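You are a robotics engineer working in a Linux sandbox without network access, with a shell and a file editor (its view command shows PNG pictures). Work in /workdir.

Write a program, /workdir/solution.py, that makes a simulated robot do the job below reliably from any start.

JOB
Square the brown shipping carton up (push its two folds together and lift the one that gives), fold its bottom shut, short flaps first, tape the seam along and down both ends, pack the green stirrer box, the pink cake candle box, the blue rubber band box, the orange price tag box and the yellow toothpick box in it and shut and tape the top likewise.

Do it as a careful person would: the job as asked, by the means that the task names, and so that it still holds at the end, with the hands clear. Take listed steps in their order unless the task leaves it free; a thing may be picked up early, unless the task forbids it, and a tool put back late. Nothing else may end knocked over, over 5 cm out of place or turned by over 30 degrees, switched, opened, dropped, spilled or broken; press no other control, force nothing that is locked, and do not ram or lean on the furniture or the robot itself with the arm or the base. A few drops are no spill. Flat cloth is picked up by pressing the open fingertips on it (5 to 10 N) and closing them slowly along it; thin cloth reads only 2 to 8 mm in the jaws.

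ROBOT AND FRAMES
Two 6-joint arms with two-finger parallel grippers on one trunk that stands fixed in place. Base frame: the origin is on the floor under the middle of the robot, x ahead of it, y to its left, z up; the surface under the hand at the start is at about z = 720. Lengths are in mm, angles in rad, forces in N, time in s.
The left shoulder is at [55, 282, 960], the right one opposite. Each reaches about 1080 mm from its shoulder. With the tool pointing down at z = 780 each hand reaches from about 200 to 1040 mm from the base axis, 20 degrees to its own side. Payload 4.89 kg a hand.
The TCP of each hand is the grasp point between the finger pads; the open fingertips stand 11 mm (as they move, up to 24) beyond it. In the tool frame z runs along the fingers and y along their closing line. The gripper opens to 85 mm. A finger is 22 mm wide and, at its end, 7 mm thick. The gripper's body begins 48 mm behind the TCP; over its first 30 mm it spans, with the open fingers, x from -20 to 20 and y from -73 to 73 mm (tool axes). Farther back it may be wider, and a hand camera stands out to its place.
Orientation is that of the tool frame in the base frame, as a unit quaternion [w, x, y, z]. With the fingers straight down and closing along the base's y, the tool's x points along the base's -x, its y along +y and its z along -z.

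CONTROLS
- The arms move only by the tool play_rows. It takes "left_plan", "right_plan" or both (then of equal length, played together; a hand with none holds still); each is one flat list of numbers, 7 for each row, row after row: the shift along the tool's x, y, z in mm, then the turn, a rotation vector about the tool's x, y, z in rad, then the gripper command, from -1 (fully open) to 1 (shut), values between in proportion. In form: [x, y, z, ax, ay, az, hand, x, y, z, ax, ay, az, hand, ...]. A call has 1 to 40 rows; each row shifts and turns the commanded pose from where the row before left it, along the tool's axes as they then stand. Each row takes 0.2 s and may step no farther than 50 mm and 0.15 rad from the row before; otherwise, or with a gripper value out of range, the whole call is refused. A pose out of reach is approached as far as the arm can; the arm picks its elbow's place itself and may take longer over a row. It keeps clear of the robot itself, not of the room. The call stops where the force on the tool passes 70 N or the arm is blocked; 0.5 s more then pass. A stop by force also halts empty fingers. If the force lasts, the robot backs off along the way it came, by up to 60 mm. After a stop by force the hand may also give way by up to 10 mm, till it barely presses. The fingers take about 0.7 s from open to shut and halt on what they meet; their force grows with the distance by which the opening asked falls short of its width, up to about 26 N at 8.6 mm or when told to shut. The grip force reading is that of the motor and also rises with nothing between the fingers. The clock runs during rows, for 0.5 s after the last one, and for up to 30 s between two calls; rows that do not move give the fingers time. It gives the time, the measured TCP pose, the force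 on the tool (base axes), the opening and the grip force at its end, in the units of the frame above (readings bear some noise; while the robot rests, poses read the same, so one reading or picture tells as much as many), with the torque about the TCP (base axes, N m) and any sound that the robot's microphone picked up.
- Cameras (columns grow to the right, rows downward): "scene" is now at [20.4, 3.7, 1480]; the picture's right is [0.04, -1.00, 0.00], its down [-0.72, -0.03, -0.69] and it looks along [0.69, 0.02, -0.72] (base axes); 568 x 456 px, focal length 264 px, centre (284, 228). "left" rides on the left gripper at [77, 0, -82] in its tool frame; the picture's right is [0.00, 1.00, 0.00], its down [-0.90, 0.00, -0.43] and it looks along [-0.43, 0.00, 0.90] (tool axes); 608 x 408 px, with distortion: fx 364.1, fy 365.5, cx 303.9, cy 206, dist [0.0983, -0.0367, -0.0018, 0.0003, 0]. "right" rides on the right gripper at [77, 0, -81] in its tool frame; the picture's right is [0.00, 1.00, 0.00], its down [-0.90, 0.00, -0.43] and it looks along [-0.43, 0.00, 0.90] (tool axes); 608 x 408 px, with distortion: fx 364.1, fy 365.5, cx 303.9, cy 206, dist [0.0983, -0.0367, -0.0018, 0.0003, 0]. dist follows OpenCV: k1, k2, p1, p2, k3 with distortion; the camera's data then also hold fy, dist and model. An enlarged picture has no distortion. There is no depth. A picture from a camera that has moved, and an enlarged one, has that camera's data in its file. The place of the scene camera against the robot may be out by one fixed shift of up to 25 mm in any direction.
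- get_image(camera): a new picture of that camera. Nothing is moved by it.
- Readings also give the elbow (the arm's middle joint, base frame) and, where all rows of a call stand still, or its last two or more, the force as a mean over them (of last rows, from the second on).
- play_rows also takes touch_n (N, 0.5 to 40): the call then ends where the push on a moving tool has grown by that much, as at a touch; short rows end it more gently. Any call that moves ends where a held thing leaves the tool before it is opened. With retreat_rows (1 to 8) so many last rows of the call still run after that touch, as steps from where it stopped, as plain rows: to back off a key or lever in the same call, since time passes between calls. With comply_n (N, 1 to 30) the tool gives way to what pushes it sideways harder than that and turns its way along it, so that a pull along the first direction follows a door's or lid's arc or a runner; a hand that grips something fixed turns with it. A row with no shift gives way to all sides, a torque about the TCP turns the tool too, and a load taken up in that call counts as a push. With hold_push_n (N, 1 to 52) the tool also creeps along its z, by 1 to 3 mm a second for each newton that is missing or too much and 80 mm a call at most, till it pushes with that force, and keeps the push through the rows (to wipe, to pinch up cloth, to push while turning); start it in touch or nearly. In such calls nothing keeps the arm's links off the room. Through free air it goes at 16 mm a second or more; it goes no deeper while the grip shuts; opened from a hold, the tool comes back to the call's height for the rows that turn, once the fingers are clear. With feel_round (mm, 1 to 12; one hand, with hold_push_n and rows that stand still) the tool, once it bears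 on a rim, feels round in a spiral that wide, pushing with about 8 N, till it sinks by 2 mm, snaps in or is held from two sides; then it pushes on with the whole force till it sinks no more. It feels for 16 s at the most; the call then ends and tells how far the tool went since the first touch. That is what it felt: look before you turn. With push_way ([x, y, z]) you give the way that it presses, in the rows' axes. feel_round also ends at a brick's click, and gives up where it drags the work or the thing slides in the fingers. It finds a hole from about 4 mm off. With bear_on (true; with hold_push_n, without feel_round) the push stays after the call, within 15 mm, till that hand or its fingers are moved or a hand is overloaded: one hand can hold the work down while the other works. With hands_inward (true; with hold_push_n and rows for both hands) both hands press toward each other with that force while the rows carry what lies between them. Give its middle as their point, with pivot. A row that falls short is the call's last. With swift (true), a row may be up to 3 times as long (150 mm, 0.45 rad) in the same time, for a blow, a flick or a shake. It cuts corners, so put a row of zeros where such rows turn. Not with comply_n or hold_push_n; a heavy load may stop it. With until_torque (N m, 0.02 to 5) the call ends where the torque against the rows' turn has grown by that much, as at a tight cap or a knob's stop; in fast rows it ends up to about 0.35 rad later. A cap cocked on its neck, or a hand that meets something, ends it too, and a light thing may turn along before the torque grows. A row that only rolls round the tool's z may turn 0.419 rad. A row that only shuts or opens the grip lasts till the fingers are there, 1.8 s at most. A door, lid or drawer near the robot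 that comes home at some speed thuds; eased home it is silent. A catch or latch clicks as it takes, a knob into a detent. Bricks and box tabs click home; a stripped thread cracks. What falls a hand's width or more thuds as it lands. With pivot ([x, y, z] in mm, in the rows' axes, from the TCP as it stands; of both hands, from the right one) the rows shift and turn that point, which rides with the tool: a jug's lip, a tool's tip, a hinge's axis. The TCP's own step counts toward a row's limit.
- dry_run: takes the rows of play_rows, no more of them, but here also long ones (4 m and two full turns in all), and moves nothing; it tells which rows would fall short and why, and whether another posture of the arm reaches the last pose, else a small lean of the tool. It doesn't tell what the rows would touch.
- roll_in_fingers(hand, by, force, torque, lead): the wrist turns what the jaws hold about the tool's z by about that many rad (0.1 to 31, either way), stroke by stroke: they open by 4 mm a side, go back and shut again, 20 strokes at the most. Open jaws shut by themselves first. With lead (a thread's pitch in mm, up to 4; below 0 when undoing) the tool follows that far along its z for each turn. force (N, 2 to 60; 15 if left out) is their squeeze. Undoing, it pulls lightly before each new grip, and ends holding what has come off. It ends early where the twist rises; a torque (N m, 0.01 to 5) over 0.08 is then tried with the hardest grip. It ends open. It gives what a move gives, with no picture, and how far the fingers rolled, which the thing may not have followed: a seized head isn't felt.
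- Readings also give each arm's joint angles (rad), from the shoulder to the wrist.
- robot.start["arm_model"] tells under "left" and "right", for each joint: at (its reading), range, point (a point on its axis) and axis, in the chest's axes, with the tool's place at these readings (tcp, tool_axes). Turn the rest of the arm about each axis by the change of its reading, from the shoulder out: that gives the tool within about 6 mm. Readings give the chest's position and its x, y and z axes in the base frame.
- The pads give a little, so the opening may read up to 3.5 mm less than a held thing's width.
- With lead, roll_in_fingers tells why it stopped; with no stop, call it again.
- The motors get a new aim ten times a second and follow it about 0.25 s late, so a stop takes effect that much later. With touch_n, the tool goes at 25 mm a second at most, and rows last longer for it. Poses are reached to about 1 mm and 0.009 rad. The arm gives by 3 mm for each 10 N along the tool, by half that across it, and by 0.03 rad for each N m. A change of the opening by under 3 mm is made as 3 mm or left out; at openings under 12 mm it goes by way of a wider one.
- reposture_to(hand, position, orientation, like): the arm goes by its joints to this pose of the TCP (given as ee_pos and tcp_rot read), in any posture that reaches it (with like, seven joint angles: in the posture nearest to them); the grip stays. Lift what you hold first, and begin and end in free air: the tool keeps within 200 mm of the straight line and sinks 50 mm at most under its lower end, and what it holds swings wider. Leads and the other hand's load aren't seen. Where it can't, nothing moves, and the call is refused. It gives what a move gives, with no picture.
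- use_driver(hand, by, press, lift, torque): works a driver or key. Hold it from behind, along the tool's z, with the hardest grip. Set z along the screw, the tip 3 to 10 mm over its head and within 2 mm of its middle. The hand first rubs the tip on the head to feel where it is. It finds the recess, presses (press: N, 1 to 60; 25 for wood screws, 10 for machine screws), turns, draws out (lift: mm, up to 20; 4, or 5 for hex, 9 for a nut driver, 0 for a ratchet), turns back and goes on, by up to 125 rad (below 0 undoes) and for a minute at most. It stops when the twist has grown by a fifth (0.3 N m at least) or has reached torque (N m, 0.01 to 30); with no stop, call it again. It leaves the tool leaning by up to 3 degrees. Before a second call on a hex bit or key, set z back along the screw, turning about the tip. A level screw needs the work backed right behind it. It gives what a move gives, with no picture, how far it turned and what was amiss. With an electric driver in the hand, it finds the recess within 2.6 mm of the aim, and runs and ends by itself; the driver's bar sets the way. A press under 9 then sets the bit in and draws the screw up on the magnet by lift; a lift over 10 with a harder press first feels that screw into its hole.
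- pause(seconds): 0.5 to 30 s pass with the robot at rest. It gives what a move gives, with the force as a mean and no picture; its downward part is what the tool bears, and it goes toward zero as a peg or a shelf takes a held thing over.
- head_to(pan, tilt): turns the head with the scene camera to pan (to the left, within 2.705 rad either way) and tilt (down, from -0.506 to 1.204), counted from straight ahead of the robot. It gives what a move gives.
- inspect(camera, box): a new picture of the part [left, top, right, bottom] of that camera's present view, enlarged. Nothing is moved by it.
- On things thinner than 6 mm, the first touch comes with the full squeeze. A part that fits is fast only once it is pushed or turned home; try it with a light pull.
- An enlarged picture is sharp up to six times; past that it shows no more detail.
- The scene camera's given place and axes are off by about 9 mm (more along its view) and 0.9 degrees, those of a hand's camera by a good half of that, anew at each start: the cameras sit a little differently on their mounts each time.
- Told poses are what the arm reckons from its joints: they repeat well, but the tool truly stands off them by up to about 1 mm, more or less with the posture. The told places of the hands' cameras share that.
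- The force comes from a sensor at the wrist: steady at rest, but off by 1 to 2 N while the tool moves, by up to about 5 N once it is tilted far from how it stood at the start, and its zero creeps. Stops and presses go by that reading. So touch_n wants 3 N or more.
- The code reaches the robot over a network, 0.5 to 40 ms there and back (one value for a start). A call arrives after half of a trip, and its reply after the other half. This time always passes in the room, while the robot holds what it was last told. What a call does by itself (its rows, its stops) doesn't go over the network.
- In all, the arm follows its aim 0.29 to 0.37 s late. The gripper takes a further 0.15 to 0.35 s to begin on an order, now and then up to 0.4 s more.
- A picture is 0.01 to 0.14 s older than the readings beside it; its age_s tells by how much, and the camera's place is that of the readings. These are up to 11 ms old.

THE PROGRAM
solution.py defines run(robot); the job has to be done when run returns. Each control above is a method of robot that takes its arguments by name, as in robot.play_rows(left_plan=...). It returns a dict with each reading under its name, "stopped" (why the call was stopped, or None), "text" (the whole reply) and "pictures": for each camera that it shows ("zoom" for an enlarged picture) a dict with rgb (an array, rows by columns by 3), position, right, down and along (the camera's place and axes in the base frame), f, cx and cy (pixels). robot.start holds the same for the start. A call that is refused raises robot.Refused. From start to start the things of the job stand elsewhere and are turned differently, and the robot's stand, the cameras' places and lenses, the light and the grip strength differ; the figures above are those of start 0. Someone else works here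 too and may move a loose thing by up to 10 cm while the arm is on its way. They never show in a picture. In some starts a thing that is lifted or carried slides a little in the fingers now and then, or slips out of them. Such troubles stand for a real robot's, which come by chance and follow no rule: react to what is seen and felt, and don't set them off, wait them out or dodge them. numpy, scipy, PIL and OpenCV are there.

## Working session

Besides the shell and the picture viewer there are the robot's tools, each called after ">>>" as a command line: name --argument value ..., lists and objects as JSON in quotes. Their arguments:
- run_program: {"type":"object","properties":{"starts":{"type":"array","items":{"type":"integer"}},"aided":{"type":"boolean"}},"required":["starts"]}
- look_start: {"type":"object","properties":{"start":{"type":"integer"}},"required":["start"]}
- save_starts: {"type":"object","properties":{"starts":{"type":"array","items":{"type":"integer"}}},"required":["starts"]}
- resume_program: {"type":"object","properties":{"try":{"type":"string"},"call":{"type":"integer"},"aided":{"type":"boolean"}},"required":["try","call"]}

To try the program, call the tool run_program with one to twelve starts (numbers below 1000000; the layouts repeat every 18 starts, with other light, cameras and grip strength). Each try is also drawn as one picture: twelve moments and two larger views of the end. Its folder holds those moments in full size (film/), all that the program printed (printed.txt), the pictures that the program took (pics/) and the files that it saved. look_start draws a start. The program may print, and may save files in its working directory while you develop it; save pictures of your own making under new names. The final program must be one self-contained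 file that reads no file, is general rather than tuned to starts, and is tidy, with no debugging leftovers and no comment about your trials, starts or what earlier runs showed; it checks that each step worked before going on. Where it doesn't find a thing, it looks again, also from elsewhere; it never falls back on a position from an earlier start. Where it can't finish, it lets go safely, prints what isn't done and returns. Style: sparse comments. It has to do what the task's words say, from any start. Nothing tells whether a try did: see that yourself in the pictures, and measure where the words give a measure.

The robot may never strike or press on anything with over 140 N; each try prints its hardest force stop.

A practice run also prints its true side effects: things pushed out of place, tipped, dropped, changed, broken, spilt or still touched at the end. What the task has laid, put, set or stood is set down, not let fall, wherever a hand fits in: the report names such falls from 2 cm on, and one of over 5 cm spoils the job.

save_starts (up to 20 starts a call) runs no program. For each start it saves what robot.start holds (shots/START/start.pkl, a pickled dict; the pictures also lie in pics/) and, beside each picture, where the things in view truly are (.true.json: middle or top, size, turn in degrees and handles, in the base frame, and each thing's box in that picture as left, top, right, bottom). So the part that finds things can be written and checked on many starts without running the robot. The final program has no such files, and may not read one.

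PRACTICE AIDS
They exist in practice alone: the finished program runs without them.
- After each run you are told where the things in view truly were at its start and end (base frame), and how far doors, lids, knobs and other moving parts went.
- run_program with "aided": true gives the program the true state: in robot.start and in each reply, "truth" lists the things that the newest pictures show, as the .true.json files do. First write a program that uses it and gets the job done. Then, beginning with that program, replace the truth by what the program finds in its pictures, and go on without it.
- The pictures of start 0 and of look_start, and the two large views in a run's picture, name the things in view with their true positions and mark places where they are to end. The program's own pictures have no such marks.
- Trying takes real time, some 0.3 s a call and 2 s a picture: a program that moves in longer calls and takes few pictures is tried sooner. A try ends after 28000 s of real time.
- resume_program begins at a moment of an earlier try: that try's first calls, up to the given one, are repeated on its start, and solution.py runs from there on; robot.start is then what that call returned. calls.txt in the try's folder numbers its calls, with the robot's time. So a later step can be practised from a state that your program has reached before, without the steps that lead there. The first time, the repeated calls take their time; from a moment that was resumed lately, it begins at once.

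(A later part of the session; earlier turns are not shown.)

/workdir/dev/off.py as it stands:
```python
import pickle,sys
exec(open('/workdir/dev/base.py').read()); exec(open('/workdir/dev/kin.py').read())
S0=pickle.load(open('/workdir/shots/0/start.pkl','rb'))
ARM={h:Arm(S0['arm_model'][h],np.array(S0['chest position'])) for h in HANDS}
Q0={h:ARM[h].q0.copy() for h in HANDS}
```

```bash
cd /workdir; sed -n 1,420p dev/job.py
```

```text
# ---------------------------------------------------------------- the job

FOOT = 90.  # where the lower middle crease of the flat carton ends, from its middle
BITE = 17.  # how far the fingertips reach down the goods
HAND_OUTLINE = np.array([(x, s * y, z) for s in (1, -1) for x, y, z in (
    (11, 38, 21), (-11, 38, 21), (14, 60, -27), (-14, 60, -27), (20, 68, -80), (-20, 68, -80),
    (-53, 25, -83), (-53, 25, -120), (100, 20, -85), (100, 20, -116))], float)
CARRY = TABLE + SHUT_END + OPEN_END + 45


def on_flap(angle, radius, lean=0.):
    """(inward, up) from the hinge of a fingertip that pushes a flap's outer face; 0 degrees is upright."""
    if angle >= -lean:
        return V(radius * sin(angle) - SKIN * cos(angle), radius * cos(angle) + SKIN * sin(angle))
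    return on_flap(angle, FLAP, -angle) + (FLAP - radius) * V(sin(lean), -cos(lean))


def arc(start, end, step=8.):
    return np.linspace(start, end, int(np.ceil(abs(end - start) / step)) + 1)[1:]


def in_reach(hand, pose):
    wrist = pose[0] - 242 * pose[1][:, 2]
    return np.linalg.norm(wrist - V(60, 420 * SIDE[hand], 960)) < 897


class Job:
    def __init__(self, robot):
        self.arms = Arms(robot)
        self.eyes = Eyes(robot, self.arms)
        self.boards = self.edge = self.lane = self.spot = self.box = self.gun = None
        self.put_back = self.gun_place = self.gun_way = self.holding = None

    def both(self, *pairs, **options):
        return self.arms.move(*map(list, zip(*pairs)), **options)

    def clear(self):
        """Hands high, out of the scene camera's way."""
        self.arms.move(left=(V(660, 300, TABLE + 450), DOWN, OPEN), right=(V(660, -260, TABLE + 450), DOWN, OPEN))

    def park(self, *hands):
        """Fingers down beside the carton: the way between postures that lie half a turn apart."""
        self.arms.move(**{h: (V(self.edge + 90, self.lane + SIDE[h] * 240, TABLE + 260), DOWN) for h in hands or HANDS})

    def survey(self):
        a, e = self.arms, self.eyes
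        for distance, by_hand in ((380, False), (340, True), (420, False)):
            if by_hand:
                self.clear()
                a.move(right=looking_at(V(800, -60, TABLE), DOWN, 600))
                rough = e.boards(*e.hands('right'))
            self.clear()
            whole = e.table()
            if not by_hand:
                rough = e.boards(whole)
            log('rough', rough)
            sightings = [(h, e.scene(board_model(h)(rough[h]), 50)) for h in HANDS]
            for turn, back, inward in ((50, 20, -10), (0, 0, 60), (-90, 20, 40)):
                a.move(**{h: looking_at(V(rough[h][0] - back, rough[h][1] - SIDE[h] * inward, BOARD_TOP),
                                        Rz(SIDE[h] * turn) @ DOWN, distance) for h in HANDS})
                sightings += zip(HANDS, e.hands(*HANDS))
            self.boards = e.calibrate(sightings, rough)
            self.edge = self.boards and e.front_edge(whole, self.boards['left'](-160, 0)[0])
            if self.edge:
                break
            e.forget()
        else:
            raise Trouble('the goods boards and the table edge were not found')
        self.gun = e.gun(whole)
        self.lane = max(-118., (self.boards['left'](0, -75)[1] + self.boards['right'](0, 55)[1]) / 2)
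        self.spot = np.clip(700., self.edge + 100, self.edge + 140), self.lane
        log('survey', self.edge, self.lane, self.gun and (self.gun.o, self.gun.yaw))

    def at_spot(self, height):
        return Frame((*self.spot, TABLE + height), 0)

    def see_carton(self, model, guess, more, hands=()):
        """Finds the carton again; returns its frame and its further figures."""
        a, e = self.arms, self.eyes
        x = e.carton(model, guess, more, hands)
        if x is None and hands:
            a.move(right=looking_at(guess(-30, 0, SHUT_END), flat_side('right', 30), 380))
            x = e.carton(model, guess, more, hands)
        elif x is None:
            free = {h: a.aim[h] for h in HANDS if not a.holds(h)}
            self.park(*free)
            a.move(**{h: looking_at(guess.o, flat_side(h, 15), 440) + (OPEN,) for h in free})
            x = e.carton(model, guess, more, tuple(free))
            self.park(*free)
            a.move(**free)
        if x is None:
            raise Trouble('the carton is not to be seen as it should be')
        return Frame((x[0], x[1], guess.o[2]), x[2]), x[3:]

    def see_standing(self, guess, *flaps, hands=()):
        box, more = self.see_carton(standing_model(guess.o[2] - TABLE), guess, (0, *flaps), hands)
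        if abs(more[0]) > 12:
            raise Trouble('the carton is out of square')
        box.flaps = more[1:]
        return box

    # ---- squaring up

    def see_flat(self):
        a, e = self.arms, self.eyes
        flat = e.flat(self.edge)
        if not flat:
            self.clear()
            flat = e.flat(self.edge)
        if not flat:
            a.move(right=looking_at(V(self.edge + 160, self.lane, TABLE), DOWN, 460))
            flat = e.flat(self.edge, 'right')
        if not flat:
            raise Trouble('the flat carton was not found')
        return flat

    def finger_play(self, flat):
        """The room left over when a finger stands between the left fold and the long board."""
        return min(-self.boards['left'].local(flat(x, 175))[1] for x in (-33, 25)) - BOARDS['left'][1] / 2 - 22

    def lay_out(self):
        """Slides the flat carton to where there is room for a hand at each fold."""
        a, board = self.arms, self.boards['right']
        goal = Frame((board(-90, 55)[0] + 12, max(board(-90, 55)[1], board(50, 55)[1]) + 179, TABLE), 0)
        grip = lambda f, z: tip_at(f(0, 0, z), f.R @ DOWN, OPEN)
        flat = self.see_flat()
        for tries in range(7):
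            miss = goal.o - flat.o
            close = np.all(abs(V(*miss[:2], flat.yaw)) < V(5, 3, 1.5) * (1 + 0.25 * max(0, tries - 2)))
            if close and self.finger_play(flat) > min(4, self.finger_play(goal) - 1.5):
                return flat
            a.move(right=[grip(flat, 120), grip(flat, 26)] if a.aim['right'][0][2] > TABLE + 150 else grip(flat, 26))
            before, flat = flat, self.see_flat()
            if not flat.near(before, 10, 4) or not a.move(right=grip(flat, 2), step=5, touch=4):
                a.move(right=grip(before, 160))
                continue
            z = a.aim['right'][0][2] - reach(OPEN) - TABLE - 5
            way, yaw = [flat], np.clip(-0.2 * flat.yaw, -2, 2)
            if np.linalg.norm(miss) < 20:  # it turns only while it slides, hence a detour
                way.append(Frame(goal.o + V(18, 10, 0), yaw))
            way.append(Frame(goal.o + np.clip(0.08 * (goal.o - way[-1].o), -8, 8), yaw))
            a.move(right=[grip(f, z) for f in way], step=14, turn=0.04)
            a.move(right=grip(way[-1], 70))
            flat = self.see_flat()
        raise Trouble('the flat carton could not be slid into place')

    def square_up(self):
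        for _ in range(3):
            flat = self.lay_out()
            opened = self.push_open(flat)
            if not opened:
                self.arms.move(**{h: self.arms.by(h, 120 * UP) for h in HANDS})
            self.park()
            if opened:
                guess = Frame(flat(0, FOOT - 55, END_WALL), flat.yaw)
                self.box, (skew,) = self.see_carton(lying_model(OPEN_END), guess, (0,))
                if abs(skew) > 20:
                    raise Trouble('the carton sprang back')
                return
        raise Trouble('the folds of the carton could not be caught')

    def push_open(self, flat):
        """Pushes the folds together, lifts the left one, and bends the creases past square so that they stay."""
        a = self.arms

        def fold(hand, y, z, lean):
            x, gap = (-4, 44.) if hand == 'left' else (-32, SHUT)
            return tip_at(flat(x, y, z), flat.R @ flat_side(hand, lean), gap, -11)

        beside = 175 + min(4, self.finger_play(flat) / 2 - 1)
        a.move(left=[fold('left', beside, 90, 2), fold('left', beside, 18, 2)],
               right=[fold('right', -183, 90, -1), fold('right', -183, 18, -1)])
        again = self.eyes.flat(self.edge)
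        if again and not again.near(flat, 7, 3):
            return False
        for _ in range(5):
            a.move(left=fold('left', beside, -4, 2), step=4, touch=3)
            floor = a.pose('left')[0][2] - fold('left', beside, 0.5, 2)[0][2]
            log('floor', floor, beside, self.finger_play(flat))
            if floor < 4:
                break
            beside += 1.5 if floor < 9.5 else -1.5  # it stands on the carton, or higher on the board
            a.move(left=fold('left', beside, 18, 2))
        else:
            return False
        a.move(left=fold('left', beside, floor + 3.5, 2), right=fold('right', -183, floor + 1.2, -1), step=8)

        def opened(angle):
            """The hands at the two folds, with the left wall pair standing at this angle."""
            foot = V(np.interp(angle, [0, 20, 80], [-35, -35, FOOT]), 3.5)
            high, low = foot + 210 * V(cos(angle), sin(angle)), foot - V(140, 0)
            span = np.linalg.norm(high - low)
            press = max(5., span - 328) / 2
            high = high + (low - high) / span * press
            lean = np.interp(angle, [0, 30, 100], [-1, -1, 42])
            lift = 1.2 + 22 * max(0., sin(lean))
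            slack = 3.5 * sin(angle) - min(press, np.interp(angle, [40, 90], [12, 1])) + lift * max(0., -cos(angle))
            return fold('left', high[0], floor + high[1], 2), fold('right', low[0] - slack, floor + lift, lean)

        a.move(*opened(0), step=3)
        log('push', a.force('left'), a.force('right'))
        if (a.force('left') - a.force('right')) @ flat.R[:, 1] < 20:
            return False
        for angles in (arc(0, 12, 2), arc(12, 40, 4), arc(40, 100, 5)):
            self.both(*map(opened, angles), step=20)
            log('opened', angles[-1], a.force('left'), a.force('right'), note(self))

        def on_top(angle, above):
            point = flat(-4, FOOT + 210 * cos(angle) - 45, floor + 3.5 + 210 * sin(angle) + above)
            return tip_at(point, flat.R @ flat_side('right', 32), 44., 11)

        a.move(right=[fold('right', -112, 60, 30), fold('right', -120, 240, 22), on_top(100, 40), on_top(100, 14)])
        log('alone', a.force('left'), note(self))
        free = a.force('right')
        if not a.move(right=on_top(100, -8), step=3, touch=3):
            return False
        top = (a.aim['right'][0] - on_top(100, 0)[0])[2] - 3
        a.move(right=on_top(100, top), step=3)
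        log('top', top, a.force('left'), a.force('right'), note(self))
        a.move(left=[a.by('left', V(0, 15, 5)), a.by('left', V(0, 70, 40))], step=20)
        log('right alone', a.force('right'), note(self))
        for angle in arc(100, 134, 4):
            # With less weight on it, the carton would roll over instead of bending.
            top -= np.clip(0.3 * (5 - (a.force('right') - free)[2]), -0.3, 0.7)
            a.move(right=on_top(angle, top))
            log('over', angle, top, a.force('right') - free, note(self) if angle > 124 else '')
        a.rest(8)
        a.move(right=[on_top(t, top) for t in arc(134, 86, 4)])
        log('back', a.force('right'), note(self))
        a.move(right=[on_top(84, 10), on_top(84, 50)], step=10)
        log('rest', note(self))
        return True

    # ---- turning over

    def tumble(self, start, goal, below, ahead, roll=-45, nearer=0.):
        """Takes the carton between both hands and turns it by a quarter, its near end going up."""
        def palms(frame, roll, half, turned=0.):
            poses, (along, _, high) = [], Ry(turned) @ V(-nearer, 0, 0)
            for s in (1, -1):
                out, up = V(0, s, 0), Ry(roll) @ UP
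                z, x = -cos(30) * out - sin(30) * up, -sin(30) * out + cos(30) * up
                poses.append(tip_at(frame(along, s * half, high), frame.R @ np.array([x, np.cross(z, x), z]).T, 50., 11))
            return poses

        raised = lambda f, z: Frame(f.o + z * UP, f.yaw)
        hold = HALF_Y + SKIN - 4
        self.both(palms(raised(start, 110), roll / 2, 120), palms(start, roll, 100))
        self.both(palms(start, roll, hold), step=6)
        log('squeeze', self.arms.force('left'), self.arms.force('right'))
        way = []
        for t in np.r_[0, arc(0, 90, 7.5)]:
            o = start.o + (goal.o - start.o) * t / 90
            o[2] = TABLE + below * cos(t) + ahead * sin(t) + 8
            way.append(palms(Frame(o, start.yaw + (goal.yaw - start.yaw) * t / 90), t + roll, hold, t))
        self.both(*way, step=30)
        log('turned', self.arms.force('left'), self.arms.force('right'))
        self.both(palms(raised(goal, -0.5), 90 + roll, hold, 90), step=3)
        self.both(palms(goal, 90 + roll, 85, 90), step=6)
        self.both(palms(raised(goal, 100), 10, 120))
        log('tumbled', note(self))

    def stand_bottom_up(self):
        self.tumble(self.box, self.at_spot(OPEN_END), END_WALL, OPEN_END)
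        self.park()
        self.box = self.see_standing(self.at_spot(OPEN_END), 0, 0)

    def turn_over(self):
        self.park()
        self.tumble(self.see_standing(self.box), self.at_spot(END_WALL), OPEN_END, END_WALL)
        lying, _ = self.see_carton(lying_model(SHUT_END), self.at_spot(END_WALL), (0,))
        self.tumble(lying, self.at_spot(SHUT_END), END_WALL, SHUT_END, -60, 15)
        self.park()
        self.box = self.see_standing(self.at_spot(SHUT_END), 0, 0)

    # ---- flaps

    def rest_beside(self, *hands):
        self.arms.move(**{h: (self.box(-20, SIDE[h] * 250, OPEN_END + 80), flat_side(h)) for h in hands or HANDS})

    def spread(self):
        """Bends the long flaps outward, which makes room for the hands' cameras."""
        box = self.box

        def inside(angle, radius=50., clear=0.):
            out, up = on_flap(angle, radius) - V(clear, 0)
            return [tip_at(box(0, SIDE[h] * (HALF_Y + out), LONG_HINGE + up), box.R @ flat_side(h, 22), SHUT, 11)
                    for h in HANDS]

        self.both(inside(0, 130, 0), inside(0, 90, 16), inside(0, 50, 16))
        self.both(*map(inside, arc(0, 100)), step=15)
        log('spread', note(self))
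        self.both(*map(inside, arc(100, 40, 10)), inside(15, 130))
        self.rest_beside()

    def gather(self):
        """Brings the spread long flaps upright again."""
        a, box = self.arms, self.box

        def outside(angle, clear=0.):
            inward, up = on_flap(angle, 58) - V(clear, 0)
            return [tip_at(box(0, SIDE[h] * (HALF_Y - inward), LONG_HINGE + up), box.R @ flat_side(h, 3), SHUT, -11)
                    for h in HANDS]

        self.both([shifted(p, 90 * UP) for p in outside(-65, 12)], outside(-65, 12))
        self.both(*map(outside, arc(-65, 6)), step=12)
        log('gather', a.force('left'), a.force('right'), note(self))
        a.rest(4)
        self.both(*map(outside, arc(6, -45, 10)), [shifted(p, 80 * UP) for p in outside(-45, 12)])

    def set_flaps(self, bend, angle):
        """Bends the long flaps till they are seen to rest near this angle."""
        for _ in range(3):
            bend()
            self.box = self.see_standing(self.box, angle, angle)
            if np.all(abs(self.box.flaps - angle) < 20):
                return
        raise Trouble('the long flaps do not stay as they were bent')

    def shut(self):
        """Folds the short flaps, then the long ones; ends with the left hand holding both long flaps down."""
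        a, box = self.arms, self.box

        def near(angle, radius=62., clear=0.):
            inward, up = on_flap(angle, radius) - V(clear, 0)
            return tip_at(box(inward - HALF_X, 34, SHORT_HINGE + up), box.R @ flat_side('left', 12), OPEN, 11, -OPEN / 2)

        def far(angle, radius=44., clear=0.):
            inward, up = on_flap(angle, radius) - V(clear, 0)
            return tip_at(box(HALF_X - inward, -40, SHORT_HINGE + up), box.R @ flat_side('right', 12), SHUT, 11, 6.5)

        def backing(angle, radius=48., clear=0.):
            inward, up = on_flap(angle, radius) - V(clear, 0)
            aside = np.interp(angle, [8, 48], [11, 0])  # keeps this wrist off the other arm's elbow
            R = box.R @ Ry(angle) @ Rx(-aside) @ Ry(-42 - angle) @ DOWN
            return tip_at(box(inward - HALF_X, -5, SHORT_HINGE + up), R, 54., -11)

        a.move(left=[shifted(backing(0, 90, 50), V(0, 120, 0)), backing(0, 60, 40), backing(0, 48, 16)],
               right=[shifted(far(0, 100), V(-40, -160, 0)), shifted(far(0, 50, 20), V(0, -100, 0)), far(0, 44, 20)])
        log('ready', note(self))
        a.move(left=[backing(t) for t in np.r_[0, arc(0, 48)]], right=[far(t) for t in np.r_[0, arc(0, 48)]], step=10)
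        log('half', a.force('left'), a.force('right'), note(self))
        a.move(right=[far(t) for t in arc(48, 94)], step=15)
        log('far', a.force('left'), a.force('right'), note(self))
        a.move(left=[backing(t) for t in arc(48, 8, 10)] + [backing(0, 110, 20), near(0, 125, 10), near(0, 52, 10)])
        log('again', a.force('left'), a.force('right'), note(self))
        a.move(left=[near(t, np.interp(t, [0, 48], [52, 62])) for t in arc(0, 90, 7)], step=15)
        log('near', a.force('left'), a.force('right'), note(self))
        a.move(right=[far(94, 44), shifted(far(90), V(0, -5, 95))], left=shifted(near(90), -3.5 * UP))
        log('short', a.force('left'), a.lag('left'), note(self))

        def right_flap(angle, press):
            """The fingers' end bears on the flap's top edge, which keeps the carton from sliding away."""
            lean = np.clip(33 - angle, 22, 55)
            radius = np.interp(angle, [50, 90], [FLAP, 50])
            touch = min(11, (FLAP - radius) / sin(angle + lean)) if angle + lean < 90 else -11
            off = SKIN + touch * cos(angle + lean)
            inward, up = radius * sin(angle) - off * cos(angle), radius * cos(angle) + off * sin(angle)
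            R = box.R @ flat_side('right', lean)
            return tip_at(box(30, inward - HALF_Y, LONG_HINGE + up) + press * R[:, 2], R, SHUT)

        left_start, right_start = box.flaps
        start = right_flap(right_start, -30)
        a.move(right=[(V(*start[0][:2], box.o[2] + OPEN_END + 70), start[1]), start, right_flap(right_start, -8)])
        a.move(right=right_flap(right_start, 3.5), step=3)
        log('edge', a.force('left'), a.force('right'), note(self))
        for angles in (arc(right_start, 20, 5), arc(20, 50, 6), arc(50, 90, 6)):
            a.move(right=[right_flap(t, 3.5) for t in angles], step=15)
            log('right flap', a.force('left'), a.force('right'), note(self))
        a.move(right=a.by('right', -3.5 * UP), step=3)
        log('right flap', a.force('left'), a.force('right'), note(self))

        def left_flap(angle, clear=0.):
            inward, up = on_flap(angle, np.interp(angle, [20, 80], [58, 45])) - V(clear, 0)
            return tip_at(box(-80, HALF_Y - inward, LONG_HINGE + up), box.R @ Ry(-30) @ DOWN, 54., 11, 27)

        start = left_flap(left_start, 14)
        a.move(left=[a.by('left', V(0, 8, 100)), (V(*start[0][:2], box.o[2] + OPEN_END + 45), *start[1:]), start])
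        free = a.force('left')
        a.move(left=[left_flap(t) for t in arc(left_start, 40)], step=15)
        log('left half', a.force('left'), a.force('right'), note(self))
        a.move(left=[left_flap(t) for t in arc(40, 90)] + [shifted(left_flap(90), -6 * UP)], step=15)
        a.move(right=a.by('right', V(0, -50, 70)))
        self.bear(free, 17)
        log('left flap', a.force('left'), a.lag('left'), note(self))
        a.move(right=looking_at(box(30, 0, SHUT_END), flat_side('right', 15), 330) + (OPEN,))
        if abs(a.pose('left')[0][2] - left_flap(90)[0][2]) > 9:
            raise Trouble('the flaps do not lie flat')
        self.box = self.see_standing(box, hands=HANDS)

    # ---- taping

    def see_gun(self):
        a, e = self.arms, self.eyes
        for _ in range(4):
            guess = self.gun.o if self.gun else self.boards['right'](50, -170)
            a.move(right=looking_at(guess, Rz(-20) @ DOWN, 330 if self.gun else 450) + (OPEN,))
            self.gun = e.gun(*e.hands('right'))
            if self.gun:
                log('gun at', self.gun.o, self.gun.yaw)
                return self.gun
            a.move(right=(V(660, -260, TABLE + 450), DOWN))
            self.gun = e.gun(e.table()) or e.gun(*e.hands('right'))
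        raise Trouble('the tape gun was not found')

    def take_gun(self):
        a, e = self.arms, self.eyes
        for _ in range(5):
            gun = self.see_gun()
            # Turned to the right as far as it may be, so that the wrist keeps off the wall.
            p, R = gun(*GUN_GRIP), Rz(np.clip(-7, gun.yaw - 15, gun.yaw)) @ GUN_AXES
            above, close = (p + V(20, 50, 105), R, 60.), (p + V(-10, 0, 50), R, 60.)
            a.move(right=above)
            view, = e.hands('right')
            if view.share(view.mask('red'), gun(*HUB) + grid([-20, 0, 20], [-20, 0, 20], [0])) < 0.6:
                continue
            a.move(right=close)
            if not a.move(right=(p,), step=20, touch=8):
```

```bash
cd /workdir; sed -n 420,800p dev/job.py
```

```text
            if not a.move(right=(p,), step=20, touch=8):
                a.grip('right', SHUT)
            log('gun', a.gap('right'), a.force('right'))
            if abs(a.gap('right') - HANDLE_GAP) > 3:
                a.grip('right', 60.)
                a.move(right=[close, above])
                continue
            upright = V(self.edge + 170, self.lane - 185, TABLE + 420), Ry(85) @ Rx(90) @ GUN_AXES
            way = [(p, R), (p + V(0, 0, 50), R), (p + V(20, 60, 95), R), upright]
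            self.gun_place, self.gun_way, self.put_back = self.gun_place or gun, self.gun_way or way, self.put_gun
            for pose in way[1:]:
                if self.has_gun():
                    a.move(right=pose)
            if self.has_gun():
                return
        raise Trouble('the tape gun could not be taken')

    def has_gun(self):
        if self.arms.gap('right') < HANDLE_GAP - 7:
            self.put_back = None
        return self.put_back is not None

    def put_gun(self):
        a, self.put_back = self.arms, None
        p = self.gun_way[0][0]
        a.move(right=self.gun_way[:0:-1] + [(p + 24 * UP,)])
        for _ in range(3):  # a gun that hangs nose down touches early and swings level
            a.move(right=(p - 10 * UP,), step=3, touch=4)
            log('gun down', a.aim['right'][0] - p, a.force('right'))
            if a.aim['right'][0][2] < p[2] + 5:
                break
        a.grip('right', 60.)
        a.move(right=[(p + V(-10, 0, 50),), (p + V(20, 50, 105),), (p + V(20, 150, 200), DOWN)])

    def settle_gun(self):
        """Lays the gun down anew if it has come to lie off its place."""
        for tries in range(3):
            if self.see_gun().near(self.gun_place, 36, 25):
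                return
            if tries < 2:
                self.take_gun()
                self.put_gun()
        raise Trouble('the tape gun lies off its place')

    def bear(self, free, force):
        """The left hand presses down with this force."""
        a = self.arms
        for _ in range(6):
            missing = force - (a.force('left') - free)[2]
            if abs(missing) < 2:
                break
            a.move(left=a.by('left', -np.clip(missing / 2.4, -4, 4) * UP), step=4)
        self.holding = a.aim['left']

    def hold(self, pose, force):
        """The left hand comes down on the shut flaps."""
        a = self.arms
        a.move(left=[shifted(pose, 50 * UP), shifted(pose, 12 * UP)])
        free = a.force('left')
        a.move(left=shifted(pose, -3 * UP), step=4)
        self.bear(free, force)

    def hold_seam(self):
        self.hold(tip_at(self.box(-80, 0, SHUT_END), self.box.R @ Ry(-30) @ DOWN, 54., 11), 17)

    def gun_in_hand(self):
        """How far the gun has turned between the fingers, and the way from its roller to the grip."""
        a = self.arms
        for shift in (V(0, 0, 0), V(-40, -40, -20), V(20, -50, 30)):
            a.move(right=shifted(self.gun_way[-1], shift))
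            a.rest()
            p, R = a.pose('right')
            axes, lever = R @ GUN_AXES.T, ROLLER - GUN_GRIP
            off = self.eyes.roller(p + axes @ lever, axes)
            if off is not None:
                lever += V(off[0], 0, off[1])
                sag = np.degrees(np.arctan2(-lever[2], lever[0]))
                return sag, -Ry(-sag) @ lever

    def ready_gun(self):
        """Has the gun in hand; takes it anew where it sits badly."""
        for tries in range(3):
            if not self.has_gun():
                self.take_gun()
            seat = self.gun_in_hand()
            log('sag', seat)
            if seat and (abs(seat[0]) < 6.5 or tries == 2):
                return seat
            if self.has_gun():
                self.put_gun()
        raise Trouble('the roller of the tape gun is not to be seen')

    def draw_strip(self, sag, lever):
        """One strip toward the robot: up the far end, along the seam, down the near end. False if none came off."""
        a, box = self.arms, self.box
        end, top, low = END_WALL + ROLLER_R, SHUT_END + ROLLER_R, SHUT_END - 58
        a.move(left=self.holding, step=4)  # any stop in between has eased this hand too

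        def gun(x, z, lean):
            axes = box.R @ Ry(90 - lean) @ Rx(90)
            return box(x, 0, z) + axes @ lever, axes @ Ry(-sag) @ GUN_AXES, SHUT

        def roller():
            p, R = a.pose('right')
            return box.local(p - R @ (Ry(-sag) @ GUN_AXES).T @ lever)

        def roll(stations, into, give, off):
            """Runs the roller through (x, z, lean, force); off is how far the aim lies inside the face."""
            for i, (x, z, lean, force) in enumerate(stations):
                for _ in range(9):
                    a.move(right=gun(*V(x, z) + off * into, lean), step=7)
                    push = -(box.R.T @ (a.force('right') - free))[[0, 2]] @ into
                    log('  roll %.0f %.0f off %.1f push %.1f gap %.1f' % (x, z, off, push, a.gap('right')), roller(), a.force('left'))
                    off += give * np.clip(force - push, -4, 4) + (2 if push < 1 else 0)
                    if abs(force - push) < 1.5 or i and push > 3:
                        break
                else:
                    raise Trouble('the roller does not bear on the carton')
            return off

        a.move(right=[gun(end + 14, top + 35, 5), gun(end + 14, low, 5)])
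        free = a.force('right')
        roll([(end, z, 5, 5.5) for z in (low, low + 18, low + 36, low + 50)], V(-1, 0), 1.4, 4)
        far = roller()[0] - ROLLER_R + 2.5
        a.move(right=[gun(far + 14, low + 52, 5), gun(far + 14, top + 6, 5), gun(far - 10, top + 6, 8)], step=7)
        free = a.force('right')
        down = roll([(far - x, top, 8, 9) for x in (10, 45, 75, 105, 135)], V(0, -1), 0.42, 2)
        beside = box(40, 165, SHUT_END + 95), box.R @ flat_side('left', 25), OPEN
        a.move(left=[a.by('left', V(-15, 0, 40)), shifted(beside, V(-110, 0, 0)), beside])
        if not self.eyes.taped(*self.eyes.hands('left'), box, range(45, 100, 10), [0]).any():
            a.move(left=[shifted(beside, V(-110, 0, 0)), (box(-110, 40, SHUT_END + 80), box.R @ Ry(-30) @ DOWN, 54.)])
            self.hold_seam()
            a.move(right=gun(far - 120, top + 45, 5))
            return False
        leaning = (145, 12, 8.5), (165, 24, 8), (185, 36, 7), (205, 48, 6.5)
        down = roll([(far - x, top, lean, force) for x, lean, force in leaning], V(0, -1), 0.45, down)
        self.hold(tip_at(box(35, 40, SHUT_END), box.R @ flat_side('left', 25), 54., 11), 16)
        near = far - 2 * END_WALL
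        a.move(right=[gun(near - 10, top - down, 48), gun(near - 20, top - down - 2, 48),
                      gun(near - 20, SHUT_END - 6, 48)], step=5)
        free = a.force('right')
        with suppress(Trouble):  # the strip is looked over next, and drawn again if it falls short
            roll([(near - ROLLER_R, z, 48, 5.5) for z in (SHUT_END - 7, low + 36, low + 18, low)], V(1, 0), 1.1, 4)
        a.move(right=[gun(near - 26, low, 48), gun(near - 38, low + 12, 36), gun(near - 38, SHUT_END - 10, 22),
                      gun(near - 35, top + 45, 5)], step=25)
        a.move(left=[a.by('left', V(0, 10, 30)), a.by('left', V(-40, 170, 100))])
        a.move(right=self.gun_way[-1])
        return True

    def strip_lies(self):
        """Whether tape shows along the seam and down both ends."""
        a, e = self.arms, self.eyes
        self.box = box = self.see_standing(self.box)
        view = e.scene(standing_model(box.o[2] - TABLE)((*box.o[:2], box.yaw, 0)), 10)
        if not (e.taped(view, box, range(-98, 99, 7), [0]).all() and e.taped(view, box, [-END_WALL], range(-38, -7, 5)).all()):
            return False
        beside, R = a.aim['left'], box.R @ Ry(-25) @ Rz(180) @ DOWN
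        a.move(left=(box(END_WALL + 58, 95, SHUT_END + 160) - R @ CAMERA, R, SHUT))
        far_end = e.taped(*e.hands('left'), box, [END_WALL], range(-38, -13, 6)).mean() > 0.5
        a.move(left=beside)
        return far_end

    def tape(self):
        a = self.arms
        for _ in range(3):
            seat = self.ready_gun()
            try:
                if not self.draw_strip(*seat):
                    continue
            except Trouble:
                if self.has_gun():
                    raise
                a.move(right=a.by('right', 80 * UP))
                continue
            if self.strip_lies():
                return self.put_gun()
            a.move(left=(self.box(-110, 40, SHUT_END + 90), self.box.R @ Ry(-30) @ DOWN, 54.))
            self.hold_seam()
        raise Trouble('the tape does not lie along the whole seam')

    # ---- packing

    def seek(self, name, tops, stage):
        """Looks for one of the goods, more thoroughly at each stage."""
        a, e = self.arms, self.eyes
        levels = BOARD_TOP, TABLE
        if stage == 0:
            return e.goods(name, [e.table()], enough=0.7)
        if stage == 2:
            a.move(left=(self.box(0, 0, OPEN_END + 90), flat_side('left'), OPEN))
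            views, levels = e.hands('left'), {TABLE + 4 * SKIN, *tops.values()}
        else:
            out, z = 260 if stage == 1 else 190, CARRY + 50 * stage
            a.move(**{h: (V(min(self.boards[h].o[0], 800), self.lane + SIDE[h] * out, z), flat_side(h), OPEN) for h in HANDS})
            views = e.hands(*HANDS) + [e.table()]
        found = e.goods(name, views, levels, fallen=True)
        self.rest_beside()
        return found

    def clears(self, pose):
        """Whether the hand keeps off the open carton and its spread flaps."""
        x, y, z = self.box.local(pose[0] + HAND_OUTLINE @ pose[1].T).T
        return not np.any((abs(x) < END_WALL + 6) & (abs(y) < HALF_Y + 8 + np.clip(z - 30, 0, 52)) & (z < OPEN_END))

    def grasp(self, hand, thing, size, along=0., play=15.):
        """The poses above and at a box, to take it across its width; they lean as far as reach and room need."""
        level = thing.R @ Rz(wrap(thing.yaw + 90 - 30 * SIDE[hand]) + 30 * SIDE[hand] - thing.yaw) @ flat_side(hand)
        for about_x, about_y in sorted(product(range(-24, 25, 3), range(-33, 34, 3)), key=np.linalg.norm):
            p, R, _ = tip_at(thing(along, 0, size[2] / 2 - BITE), level @ Rx(about_x) @ Ry(about_y), size[1])
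            poses = [(p - back * R[:, 2], R, min(OPEN, size[1] + play + abs(about_x) / 3)) for back in (105, 40, 0)]
            if all(in_reach(hand, pose) and self.clears(pose) for pose in poses):
                return poses

    def nudge(self, hand, thing, size, way):
        """Presses the fingertips on a box and slides it off what crowds it; returns where it should be now."""
        a, shift = self.arms, 28 * way * V(1, 1, 0)
        on_top = tip_at(thing(0, 0, size[2] / 2) - size[1] / 5 * way, a.aim[hand][1], SHUT)
        a.go(hand, [shifted(on_top, 50 * UP), shifted(on_top, 14 * UP)], step=20)
        if a.go(hand, shifted(on_top, -10 * UP), step=3, touch=3):
            a.go(hand, [a.by(hand, -2 * UP), a.by(hand, shift - 2 * UP)], step=6)
        a.go(hand, a.by(hand, 40 * UP))
        return Frame(thing.o + shift, thing.yaw)

    def pick(self, hand, name, thing, size):
        """Takes the box and lifts it; returns its size and its seat in the hand, or None."""
        a, e = self.arms, self.eyes
        hover = lambda point: a.go(hand, (V(min(point[0], 820), point[1], CARRY), flat_side(hand)))
        seat, way_out, play = None, None, 15
        hover(thing.o)
        for _ in range(7):
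            poses = self.grasp(hand, thing, size)
            if not poses:
                break
            a.go(hand, poses[0])
            view, = e.hands(hand)
            before, (thing, size) = thing, e.goods_near(name, thing, size, view) or (None, size)
            poses = thing and self.grasp(hand, thing, size, e.room(thing, size, view), play)
            if not poses:
                break
            if way_out is not None and thing.near(before, 5, 6):
                thing, way_out, play = self.nudge(hand, thing, size, way_out), None, 23
                continue
            way_out = None
            if not thing.near(before, 14, 12):
                continue
            above, close, at = poses
            a.go(hand, close)
            free = a.moment(hand)
            if a.go(hand, at, step=15, touch=5):
                way_out = at[1][:, 1] * np.sign((a.moment(hand) - free) @ at[1][:, 0])
                log(name, 'touch', a.aim[hand][0] - at[0], a.force(hand), 100 * (a.moment(hand) - free), way_out)
                continue
            a.grip(hand, SHUT)
            log(name, 'gap', a.gap(hand), thing.o, thing.yaw)
            if abs(a.gap(hand) - size[1] + 1.5) < 4:
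                x, _, z = thing.R[:, 0] @ at[1]
                seat = np.r_[(thing.o - at[0]) @ at[1] * V(1, 0, 1), np.degrees(np.arctan(-z / x))]
                self.put_back = lambda: self.set_down(hand, above[:2], at, size)
                a.go(hand, above[:2], step=30)
                break
            a.grip(hand, at[2])
        if a.aim[hand][0][2] < TABLE + 100:
            a.go(hand, (a.aim[hand][0] - 80 * a.aim[hand][1][:, 2],))
        hover(a.aim[hand][0])
        if seat is not None and a.gap(hand) > size[1] - 7:
            return size, seat

    def set_down(self, hand, above, at, size):
        a = self.arms
        a.go(hand, [(V(*a.aim[hand][0][:2], CARRY),), (V(*above[0][:2], CARRY),), above])
        a.go(hand, at[:2], step=10, touch=3)
        a.grip(hand, size[1] + 12.)
        a.go(hand, [above, (V(*above[0][:2], CARRY),)])

    def place(self, hand, name, size, seat, end, level):
        """Sets the held box down across the carton, at one end; returns where it is seen there."""
        a, e = self.arms, self.eyes
        for tries in range(3):
            self.box = box = self.see_standing(self.box, *self.box.flaps)
            over = V(*box(-25, 0)[:2], CARRY), box.R @ flat_side(hand)
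            a.go(hand, over)
            if a.gap(hand) < size[1] - 7:
                return None
            seat = e.held(name, size, hand, seat)
            if abs(seat[0]) > 24 or abs(seat[3]) > 30:
                break
            tilt, play = np.clip(seat[3], -6, 6), max(0, 62 - size[0] / 2)
            aside = np.clip(SIDE[hand] * seat[0], -play, play)
            lying = Frame(V(*box(end * min(46, 70 - size[1] / 2), aside)[:2], level + size[2] / 2), box.yaw + 90)
            # The hand leans toward the middle, so that its body clears the end wall.
            for lean in (7, 11, 15)[:2 + end]:
                R = box.R @ Ry(-lean * end) @ flat_side(hand) @ Ry(-tilt)
                p = lying.o + UP * (1.5 + size[1] / 2 * sin(lean) + size[0] / 2 * abs(sin(seat[3] - tilt))) - R @ seat[:3]
                if in_reach(hand, (p, R)):
                    break
            above = p - 105 * R[:, 2], R
            a.go(hand, above, step=25)
            a.go(hand, (p,), step=15, touch=3.5)
            short = a.aim[hand][0][2] - p[2]
            log(name, 'down', short, seat, lean, a.force(hand))
            if short < 10 + 4 * tries:
                a.grip(hand, size[1] + 6.)
                self.put_back = None
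                a.go(hand, [(a.aim[hand][0] - 30 * R[:, 2],), above, over], step=30)
                a.go(hand, shifted(over, 25 * UP) + (OPEN,))
                return e.goods_near(name, lying, size, *e.hands(hand))
            a.go(hand, [above, over], step=25)
            self.rest_beside(hand)
        self.put_back()

    def pack(self):
        """Two stacks, one on each of the bottom's short flaps."""
        self.set_flaps(self.spread, -47)
        tops = {end: TABLE + 4 * SKIN for end in (1, -1)}
        for name, end in zip(GOODS, (1, -1, 1, -1, -1)):
            found, stage = None, 0
            for _ in range(16):
                if not found:
                    found, stage = self.seek(name, tops, stage % 4), stage + 1
                    continue
                thing, size = found
                x, y, _ = self.box.local(thing.o)
                if abs(x) < HALF_X and abs(y) < HALF_Y:
                    break
                if tops[end] + size[2] > TABLE + SHUT_END + SHORT_HINGE:
                    end = min(tops, key=tops.get)
                hand, found = 'left' if y > 0 else 'right', None
                held = self.pick(hand, name, thing, size)
                if held:
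                    found, stage = self.place(hand, name, *held, end, tops[end]), 2
                self.put_back = None
                self.rest_beside(hand)
            else:
                raise Trouble('the %s box could not be packed' % name)
            points = corners([block(thing.o, thing.R, size)])
            for side in tops:
                if (side * self.box.local(points)[:, 0]).max() > 22:
                    stacked = tops[side] + size[2]
                    tops[side] = stacked if abs(points[:, 2].max() - stacked) < 8 else max(tops[side], points[:, 2].max())
            log(name, 'packed', self.box.local(thing.o), tops, note(self, name))
        self.box = self.see_standing(self.box, *self.box.flaps)
        self.set_flaps(self.gather, -10)

    def let_go(self):
        """Lays down what is held and takes the hands away."""
        a = self.arms
        raised = lambda hand: a.go(hand, a.by(hand, UP * np.clip(TABLE + 330 - a.aim[hand][0][2], 40, 180)), step=20)
        for action in (lambda: raised('right'), lambda: raised('left'), self.put_back):
            try:
                action and action()
            except (Trouble, a.robot.Refused) as trouble:
                print('While letting go:', trouble)


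def run(robot):
    job = Job(robot)
    steps = [('find the things', job.survey),
             ('square the carton up', job.square_up),
             ('stand it bottom up', job.stand_bottom_up),
             ('shut the bottom', job.shut),
             ('tape the bottom', job.tape),
             ('turn it over', job.turn_over),
             ('pack the goods', job.pack),
             ('shut the top', job.shut),
             ('tape the top', job.tape),
             ('put the tape gun back', job.settle_gun)]
    for i, (_, step) in enumerate(steps):
        try:
            step()
        except Exception as trouble:
            job.let_go()
            print('Stopped: %s. Not done: %s.' % (trouble, ', '.join(name for name, _ in steps[i:])))
            return
    print('The carton is packed, shut and taped.')
```

```bash
cd /workdir; cat dev/things.py; cat /tmp/r.py; cat dev/x9.py; cat dev/build.py; cat dev/devlog.py
```

```text
# ---------------------------------------------------------------- the things of the job

TABLE, TABLE_GREY = 720., V(0.27, 0.28, 0.29)

# The carton: half length and width to the middle of the card, which is 2 * SKIN thick.
HALF_X, HALF_Y, SKIN, FLAP = 106.75, 71.75, 1.75, 70.
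SHORT_HINGE, LONG_HINGE = 47., 51.  # from the middle of the walls
OPEN_END, SHUT_END, END_WALL = LONG_HINGE + FLAP, LONG_HINGE + SKIN, HALF_X + SKIN
SHORT_FLAP, LONG_FLAP = 134., 204.

GOODS = {'green': (118, 45, 30), 'pink': (100, 50, 26), 'blue': (75, 52, 34),
         'orange': (82, 40, 28), 'yellow': (75, 42, 30)}
BOARDS, BOARD_TOP = {'left': (330, 150), 'right': (180, 110)}, TABLE + 12

# The gun's frame: x along the handle toward the roller, z up as it lies.
HANDLE, HUB, ROLLER, ROLLER_R = V(-86, -18, 0), V(37.5, 11.5, 27), V(141.5, -49, 0), 12.
GUN_MIDDLE, HANDLE_GAP = TABLE + 29, 22.
GUN_GRIP, GUN_AXES = V(-50, -18, 2), Ry(-45) @ DOWN

# hue, its spread, least saturation, least value
COLOURS = {'wood': (35, 13, 0.2, 0.35), 'rim': (30, 16, 0.35, 0.12), 'tape': (32, 9, 0.6, 0.12), 'red': (2, 12, 0.55, 0.22),
           'green': (128, 38, 0.19, 0.12), 'pink': (338, 24, 0.17, 0.2), 'blue': (221, 12, 0.3, 0.14),
           'orange': (24, 7.5, 0.54, 0.25), 'yellow': (50, 11, 0.6, 0.18)}


class Frame:
    def __init__(self, origin, yaw, pitch=0., roll=0.):
        self.o, self.yaw, self.pitch, self.R = V(*origin), yaw, pitch, Rz(yaw) @ Ry(pitch) @ Rx(roll)

    def __call__(self, x, y, z=0.):
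        return self.o + self.R @ V(x, y, z)

    def local(self, point):
        return (point - self.o) @ self.R

    def near(self, other, distance, turn):
        return np.linalg.norm((self.o - other.o)[:2]) < distance and abs(wrap(self.yaw - other.yaw)) < turn


# A model makes a shape of its figures, which begin with x, y and yaw.

def board_model(hand):
    return lambda x: [block(V(x[0], x[1], (TABLE + BOARD_TOP) / 2), Rz(x[2]), (*BOARDS[hand], BOARD_TOP - TABLE))]


def flat_model(x):
    """The two upper panels of the folded carton, which gapes a little."""
    at = Frame((x[0], x[1], TABLE), x[2])
    return [block(at(0, -70, 12.5), at.R, (2 * OPEN_END, LONG_FLAP, 0)),
            block(at(0, 105, 9.7), at.R @ Rx(-2.3), (2 * (SHORT_HINGE + FLAP), SHORT_FLAP, 0))]


def lying_model(far_end):
    """The carton on an end wall, open toward the robot. Further figure: its skew."""
    def model(x):
        axes = Rz(x[2]) @ np.array([[1, 0, 0], [0, 1, sin(x[3])], [0, 0, cos(x[3])]])
        middle = V(x[0], x[1], TABLE + END_WALL) + axes @ V((far_end - OPEN_END + 2) / 2, 0, 0)
        return [block(middle, axes, (far_end + OPEN_END - 2, 2 * (HALF_Y + SKIN), 2 * END_WALL))]
    return model


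def standing_model(lower_end):
    """Further figures: its skew and, unless it is shut, the inward angles of the left and the right flap."""
    def model(x):
        o, R = V(x[0], x[1], TABLE + lower_end), Rz(x[2]) @ np.array([[1, -sin(x[3]), 0], [0, cos(x[3]), 0], [0, 0, 1]])
        low, high, width = 4 - lower_end, SHORT_HINGE + SKIN, 2 * (HALF_Y + SKIN)
        shape = [block(o + UP * (low + high) / 2, R, (2 * END_WALL, width, high - low))]
        for s, angle in zip((1, -1), x[4:]):
            flap = R @ Rx(s * angle)
            shape += [block(o + R @ V(0, s * HALF_Y, LONG_HINGE) + flap[:, 2] * FLAP / 2, flap, (LONG_FLAP, 2 * SKIN, FLAP)),
                      block(o + R @ V(s * HALF_X, 0, SHORT_HINGE + FLAP / 2), R, (2 * SKIN, SHORT_FLAP, FLAP))]
        return shape if len(x) > 4 else shape + [block(o + UP * LONG_HINGE, R, (LONG_FLAP, width, 2 * SKIN))]
    return model


def goods_model(size):
    """Further figures: z, pitch and roll."""
    return lambda x: [block(V(x[0], x[1], x[3]), Rz(x[2]) @ Ry(x[4]) @ Rx(x[5]), size)]
exec(open('/workdir/dev/off.py').read())
src=''.join(open('/workdir/dev/%s.py'%f).read() for f in ('core','sight','things','eyes','job')); exec(src)
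A=ARM['right']; print(A.lim)
def gun(box,x,z,lean,sag):
    lever=V(-190.5,31,0)
    axes = box.R @ Ry(90 - lean) @ Rx(90)
    return box(x, 0, z) + axes @ lever, axes @ Ry(-sag) @ GUN_AXES
end, top, low = END_WALL + ROLLER_R, SHUT_END + ROLLER_R, SHUT_END - 58
def dist(P): return np.linalg.norm(P[0]-242*P[1][:,2]-V(60,-420,960))
q0=np.array([0.094,0.9,0.5,1.34,0.864,1.635])
for x,y,yaw,sag in ((751,-54,3.2,4.2),(750,-55,0,2),(750,-55,2,2),(750,-55,2,6.4),(750,-55,2,-3),(750,-110,2,2),(700,-55,2,2)):
    box=Frame((x,y,841),yaw); s=[]
    for P in (gun(box,end+14,top+35,5,sag),gun(box,end+14,top+6,5,sag),gun(box,end+14,low+52,5,sag),gun(box,end+14,low,5,sag),gun(box,end+10,top+6,5,sag),gun(box,end+14,top+6,10,sag),gun(box,end+14,top+6,15,sag)):
        q,e=A.ik(q0,*P,n=100); s.append('%.0f q%.2f e%.0f'%(dist(P),q[2],e))
    print(x,y,yaw,sag,' | '.join(s))
# dev only: emulated "left the tool" stops (both aims fall back to the measured poses)
import random
_play=Arms.play; INJ={'n':0}
def play(s,paths,**o):
    if 'rng' not in INJ: INJ['rng']=random.Random(int(s.robot.start['left_ee_pos'][0]*10)); INJ['mode']=INJ['rng'].randrange(1000)
    fr=sys._getframe(1); names=[]
    while fr and len(names)<6: names.append(fr.f_code.co_name); fr=fr.f_back
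    count=len(next(iter(paths.values())))
    pressing=max(np.linalg.norm(s.force(h)) for h in HANDS)>8
    if names[0]=='move' and not o and pressing and count>=2 and len(paths)==1 and INJ['rng'].random()<0.3 and s.now['t']>INJ.get('t',0)+4:
        k=INJ['rng'].randrange(1,count)
        why=_play(s,{h:p[:k] for h,p in paths.items()})
        if why: return why
        before=[s.force(h) for h in HANDS]
        _play(s,{h:[s.pose(h)+s.aim[h][2:]] for h in HANDS})
        log('INJECT',names[1:3],list(paths),k,count,*before,'->',*[s.force(h) for h in HANDS]); INJ['t']=s.now['t']
        s.row=k-1
        return 'stopped in row %d: the held thing left the tool'%k
    return _play(s,paths,**o)
Arms.play=play
# the second hold of the first strip is made too weak, so that the near end fails
_hold=Job.hold
def hold(s,pose,force):
    INJ['n']+=force==16
    weak=force==16 and INJ['n']==1 and INJ['mode']%2
    if weak: log('INJECT weak hold'); s.arms.move(left=[shifted(pose,50*UP),shifted(pose,12*UP)]); return
    _hold(s,pose,force)
Job.hold=hold
# build.py dev [extra.py] | final
import sys,re
src=''.join(open('/workdir/dev/%s.py'%f).read() for f in ('core','sight','things','eyes','job'))
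if sys.argv[1]=='dev': src+=''.join(open(f).read() for f in ['/workdir/dev/devlog.py']+sys.argv[2:])
else: src=re.sub(r'^ *log\(.*\n','',src,flags=re.M)
compile(src,'solution.py','exec'); open('/workdir/solution.py','w').write(src); print(len(src.splitlines()),'lines')


np.set_printoptions(precision=1, suppress=True, linewidth=200)
import sys, pickle, traceback
REC=[]; LOG=[]; STATE={}
def log(*a):
    f=lambda v:('%.2f'%v if abs(v)<1.01 else '%.1f'%v) if isinstance(v,(float,np.floating)) else str(v)
    LOG.append('%.0f '%STATE['job'].arms.now['t']+' '.join(map(f,a)))
def things(r):
    T=r.get('truth',[]); return T['things'] if isinstance(T,dict) else T
def note(job,*names):
    if not STATE.get('aided'): return ''
    job.eyes.scene([block(V(720,-70,820),np.eye(3),(300,420,240))],0)
    T={t['name'].replace('brown shipping ',''):t for t in REC[-1]['truth']}; s=[]
    if 'carton' in T and 'carton back wall' in T: s.append('w %s y%.0f'%(((V(*T['carton']['centre'])+T['carton back wall']['centre'])/2).round().astype(int),wrap(T['carton']['yaw'])))
    for k,t in T.items():
        if 'now' in t and (abs(t['now'])>4) and k not in('carton right wall','carton left wall'): s.append('%s %.0f'%(''.join(w[0] for w in k.split()[1:]),t['now']))
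        if any(n in k for n in names): s.append('%s %s y%.0f t%s'%(k[:6],[int(v) for v in t['centre']],t['yaw'],t['tilt']))
    return '| '+'; '.join(s)
class Spy:
    def __init__(s,robot): s.robot=robot
    def __getattr__(s,k):
        f=getattr(s.robot,k)
        if k not in('get_image','inspect'): return f
        def g(**kw):
            r=f(**kw); p=dict(next(iter(r['pictures'].values()))); p['rgb']=cv2.imencode('.png',p['rgb'])[1]
            fr=sys._getframe(1); names=[]
            while fr and len(names)<4: names.append(fr.f_code.co_name); fr=fr.f_back
            j=STATE.get('job'); STATE['aided']='truth' in r and NOTES
            REC.append(dict(tag='<'.join(n for n in names[1:] if n[0]!='<'),cam=kw['camera'],pic=p,truth=things(r),t=j.arms.now['t'] if j else 0,line=len(LOG),
                poses={h:j.arms.pose(h) for h in HANDS} if j else None,fix=j.eyes.fix[kw['camera']].copy() if j else None))
            return r
        return g
_init=Job.__init__
def init(s,robot): _init(s,robot); STATE['job']=s
Job.__init__=init
_let=Job.let_go
def let(s): LOG.append(traceback.format_exc()[-700:]); note(s); _let(s)
Job.let_go=let
_run=run
def run(robot):
    try: MAIN(Spy(robot))
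    except Exception: LOG.append(traceback.format_exc()); print(LOG[-1][-400:])
    open('log.txt','w').write('\n'.join(LOG)+'\n'); pickle.dump(REC,open('rec.pkl','wb'))
MAIN=_run; NOTES=True
```

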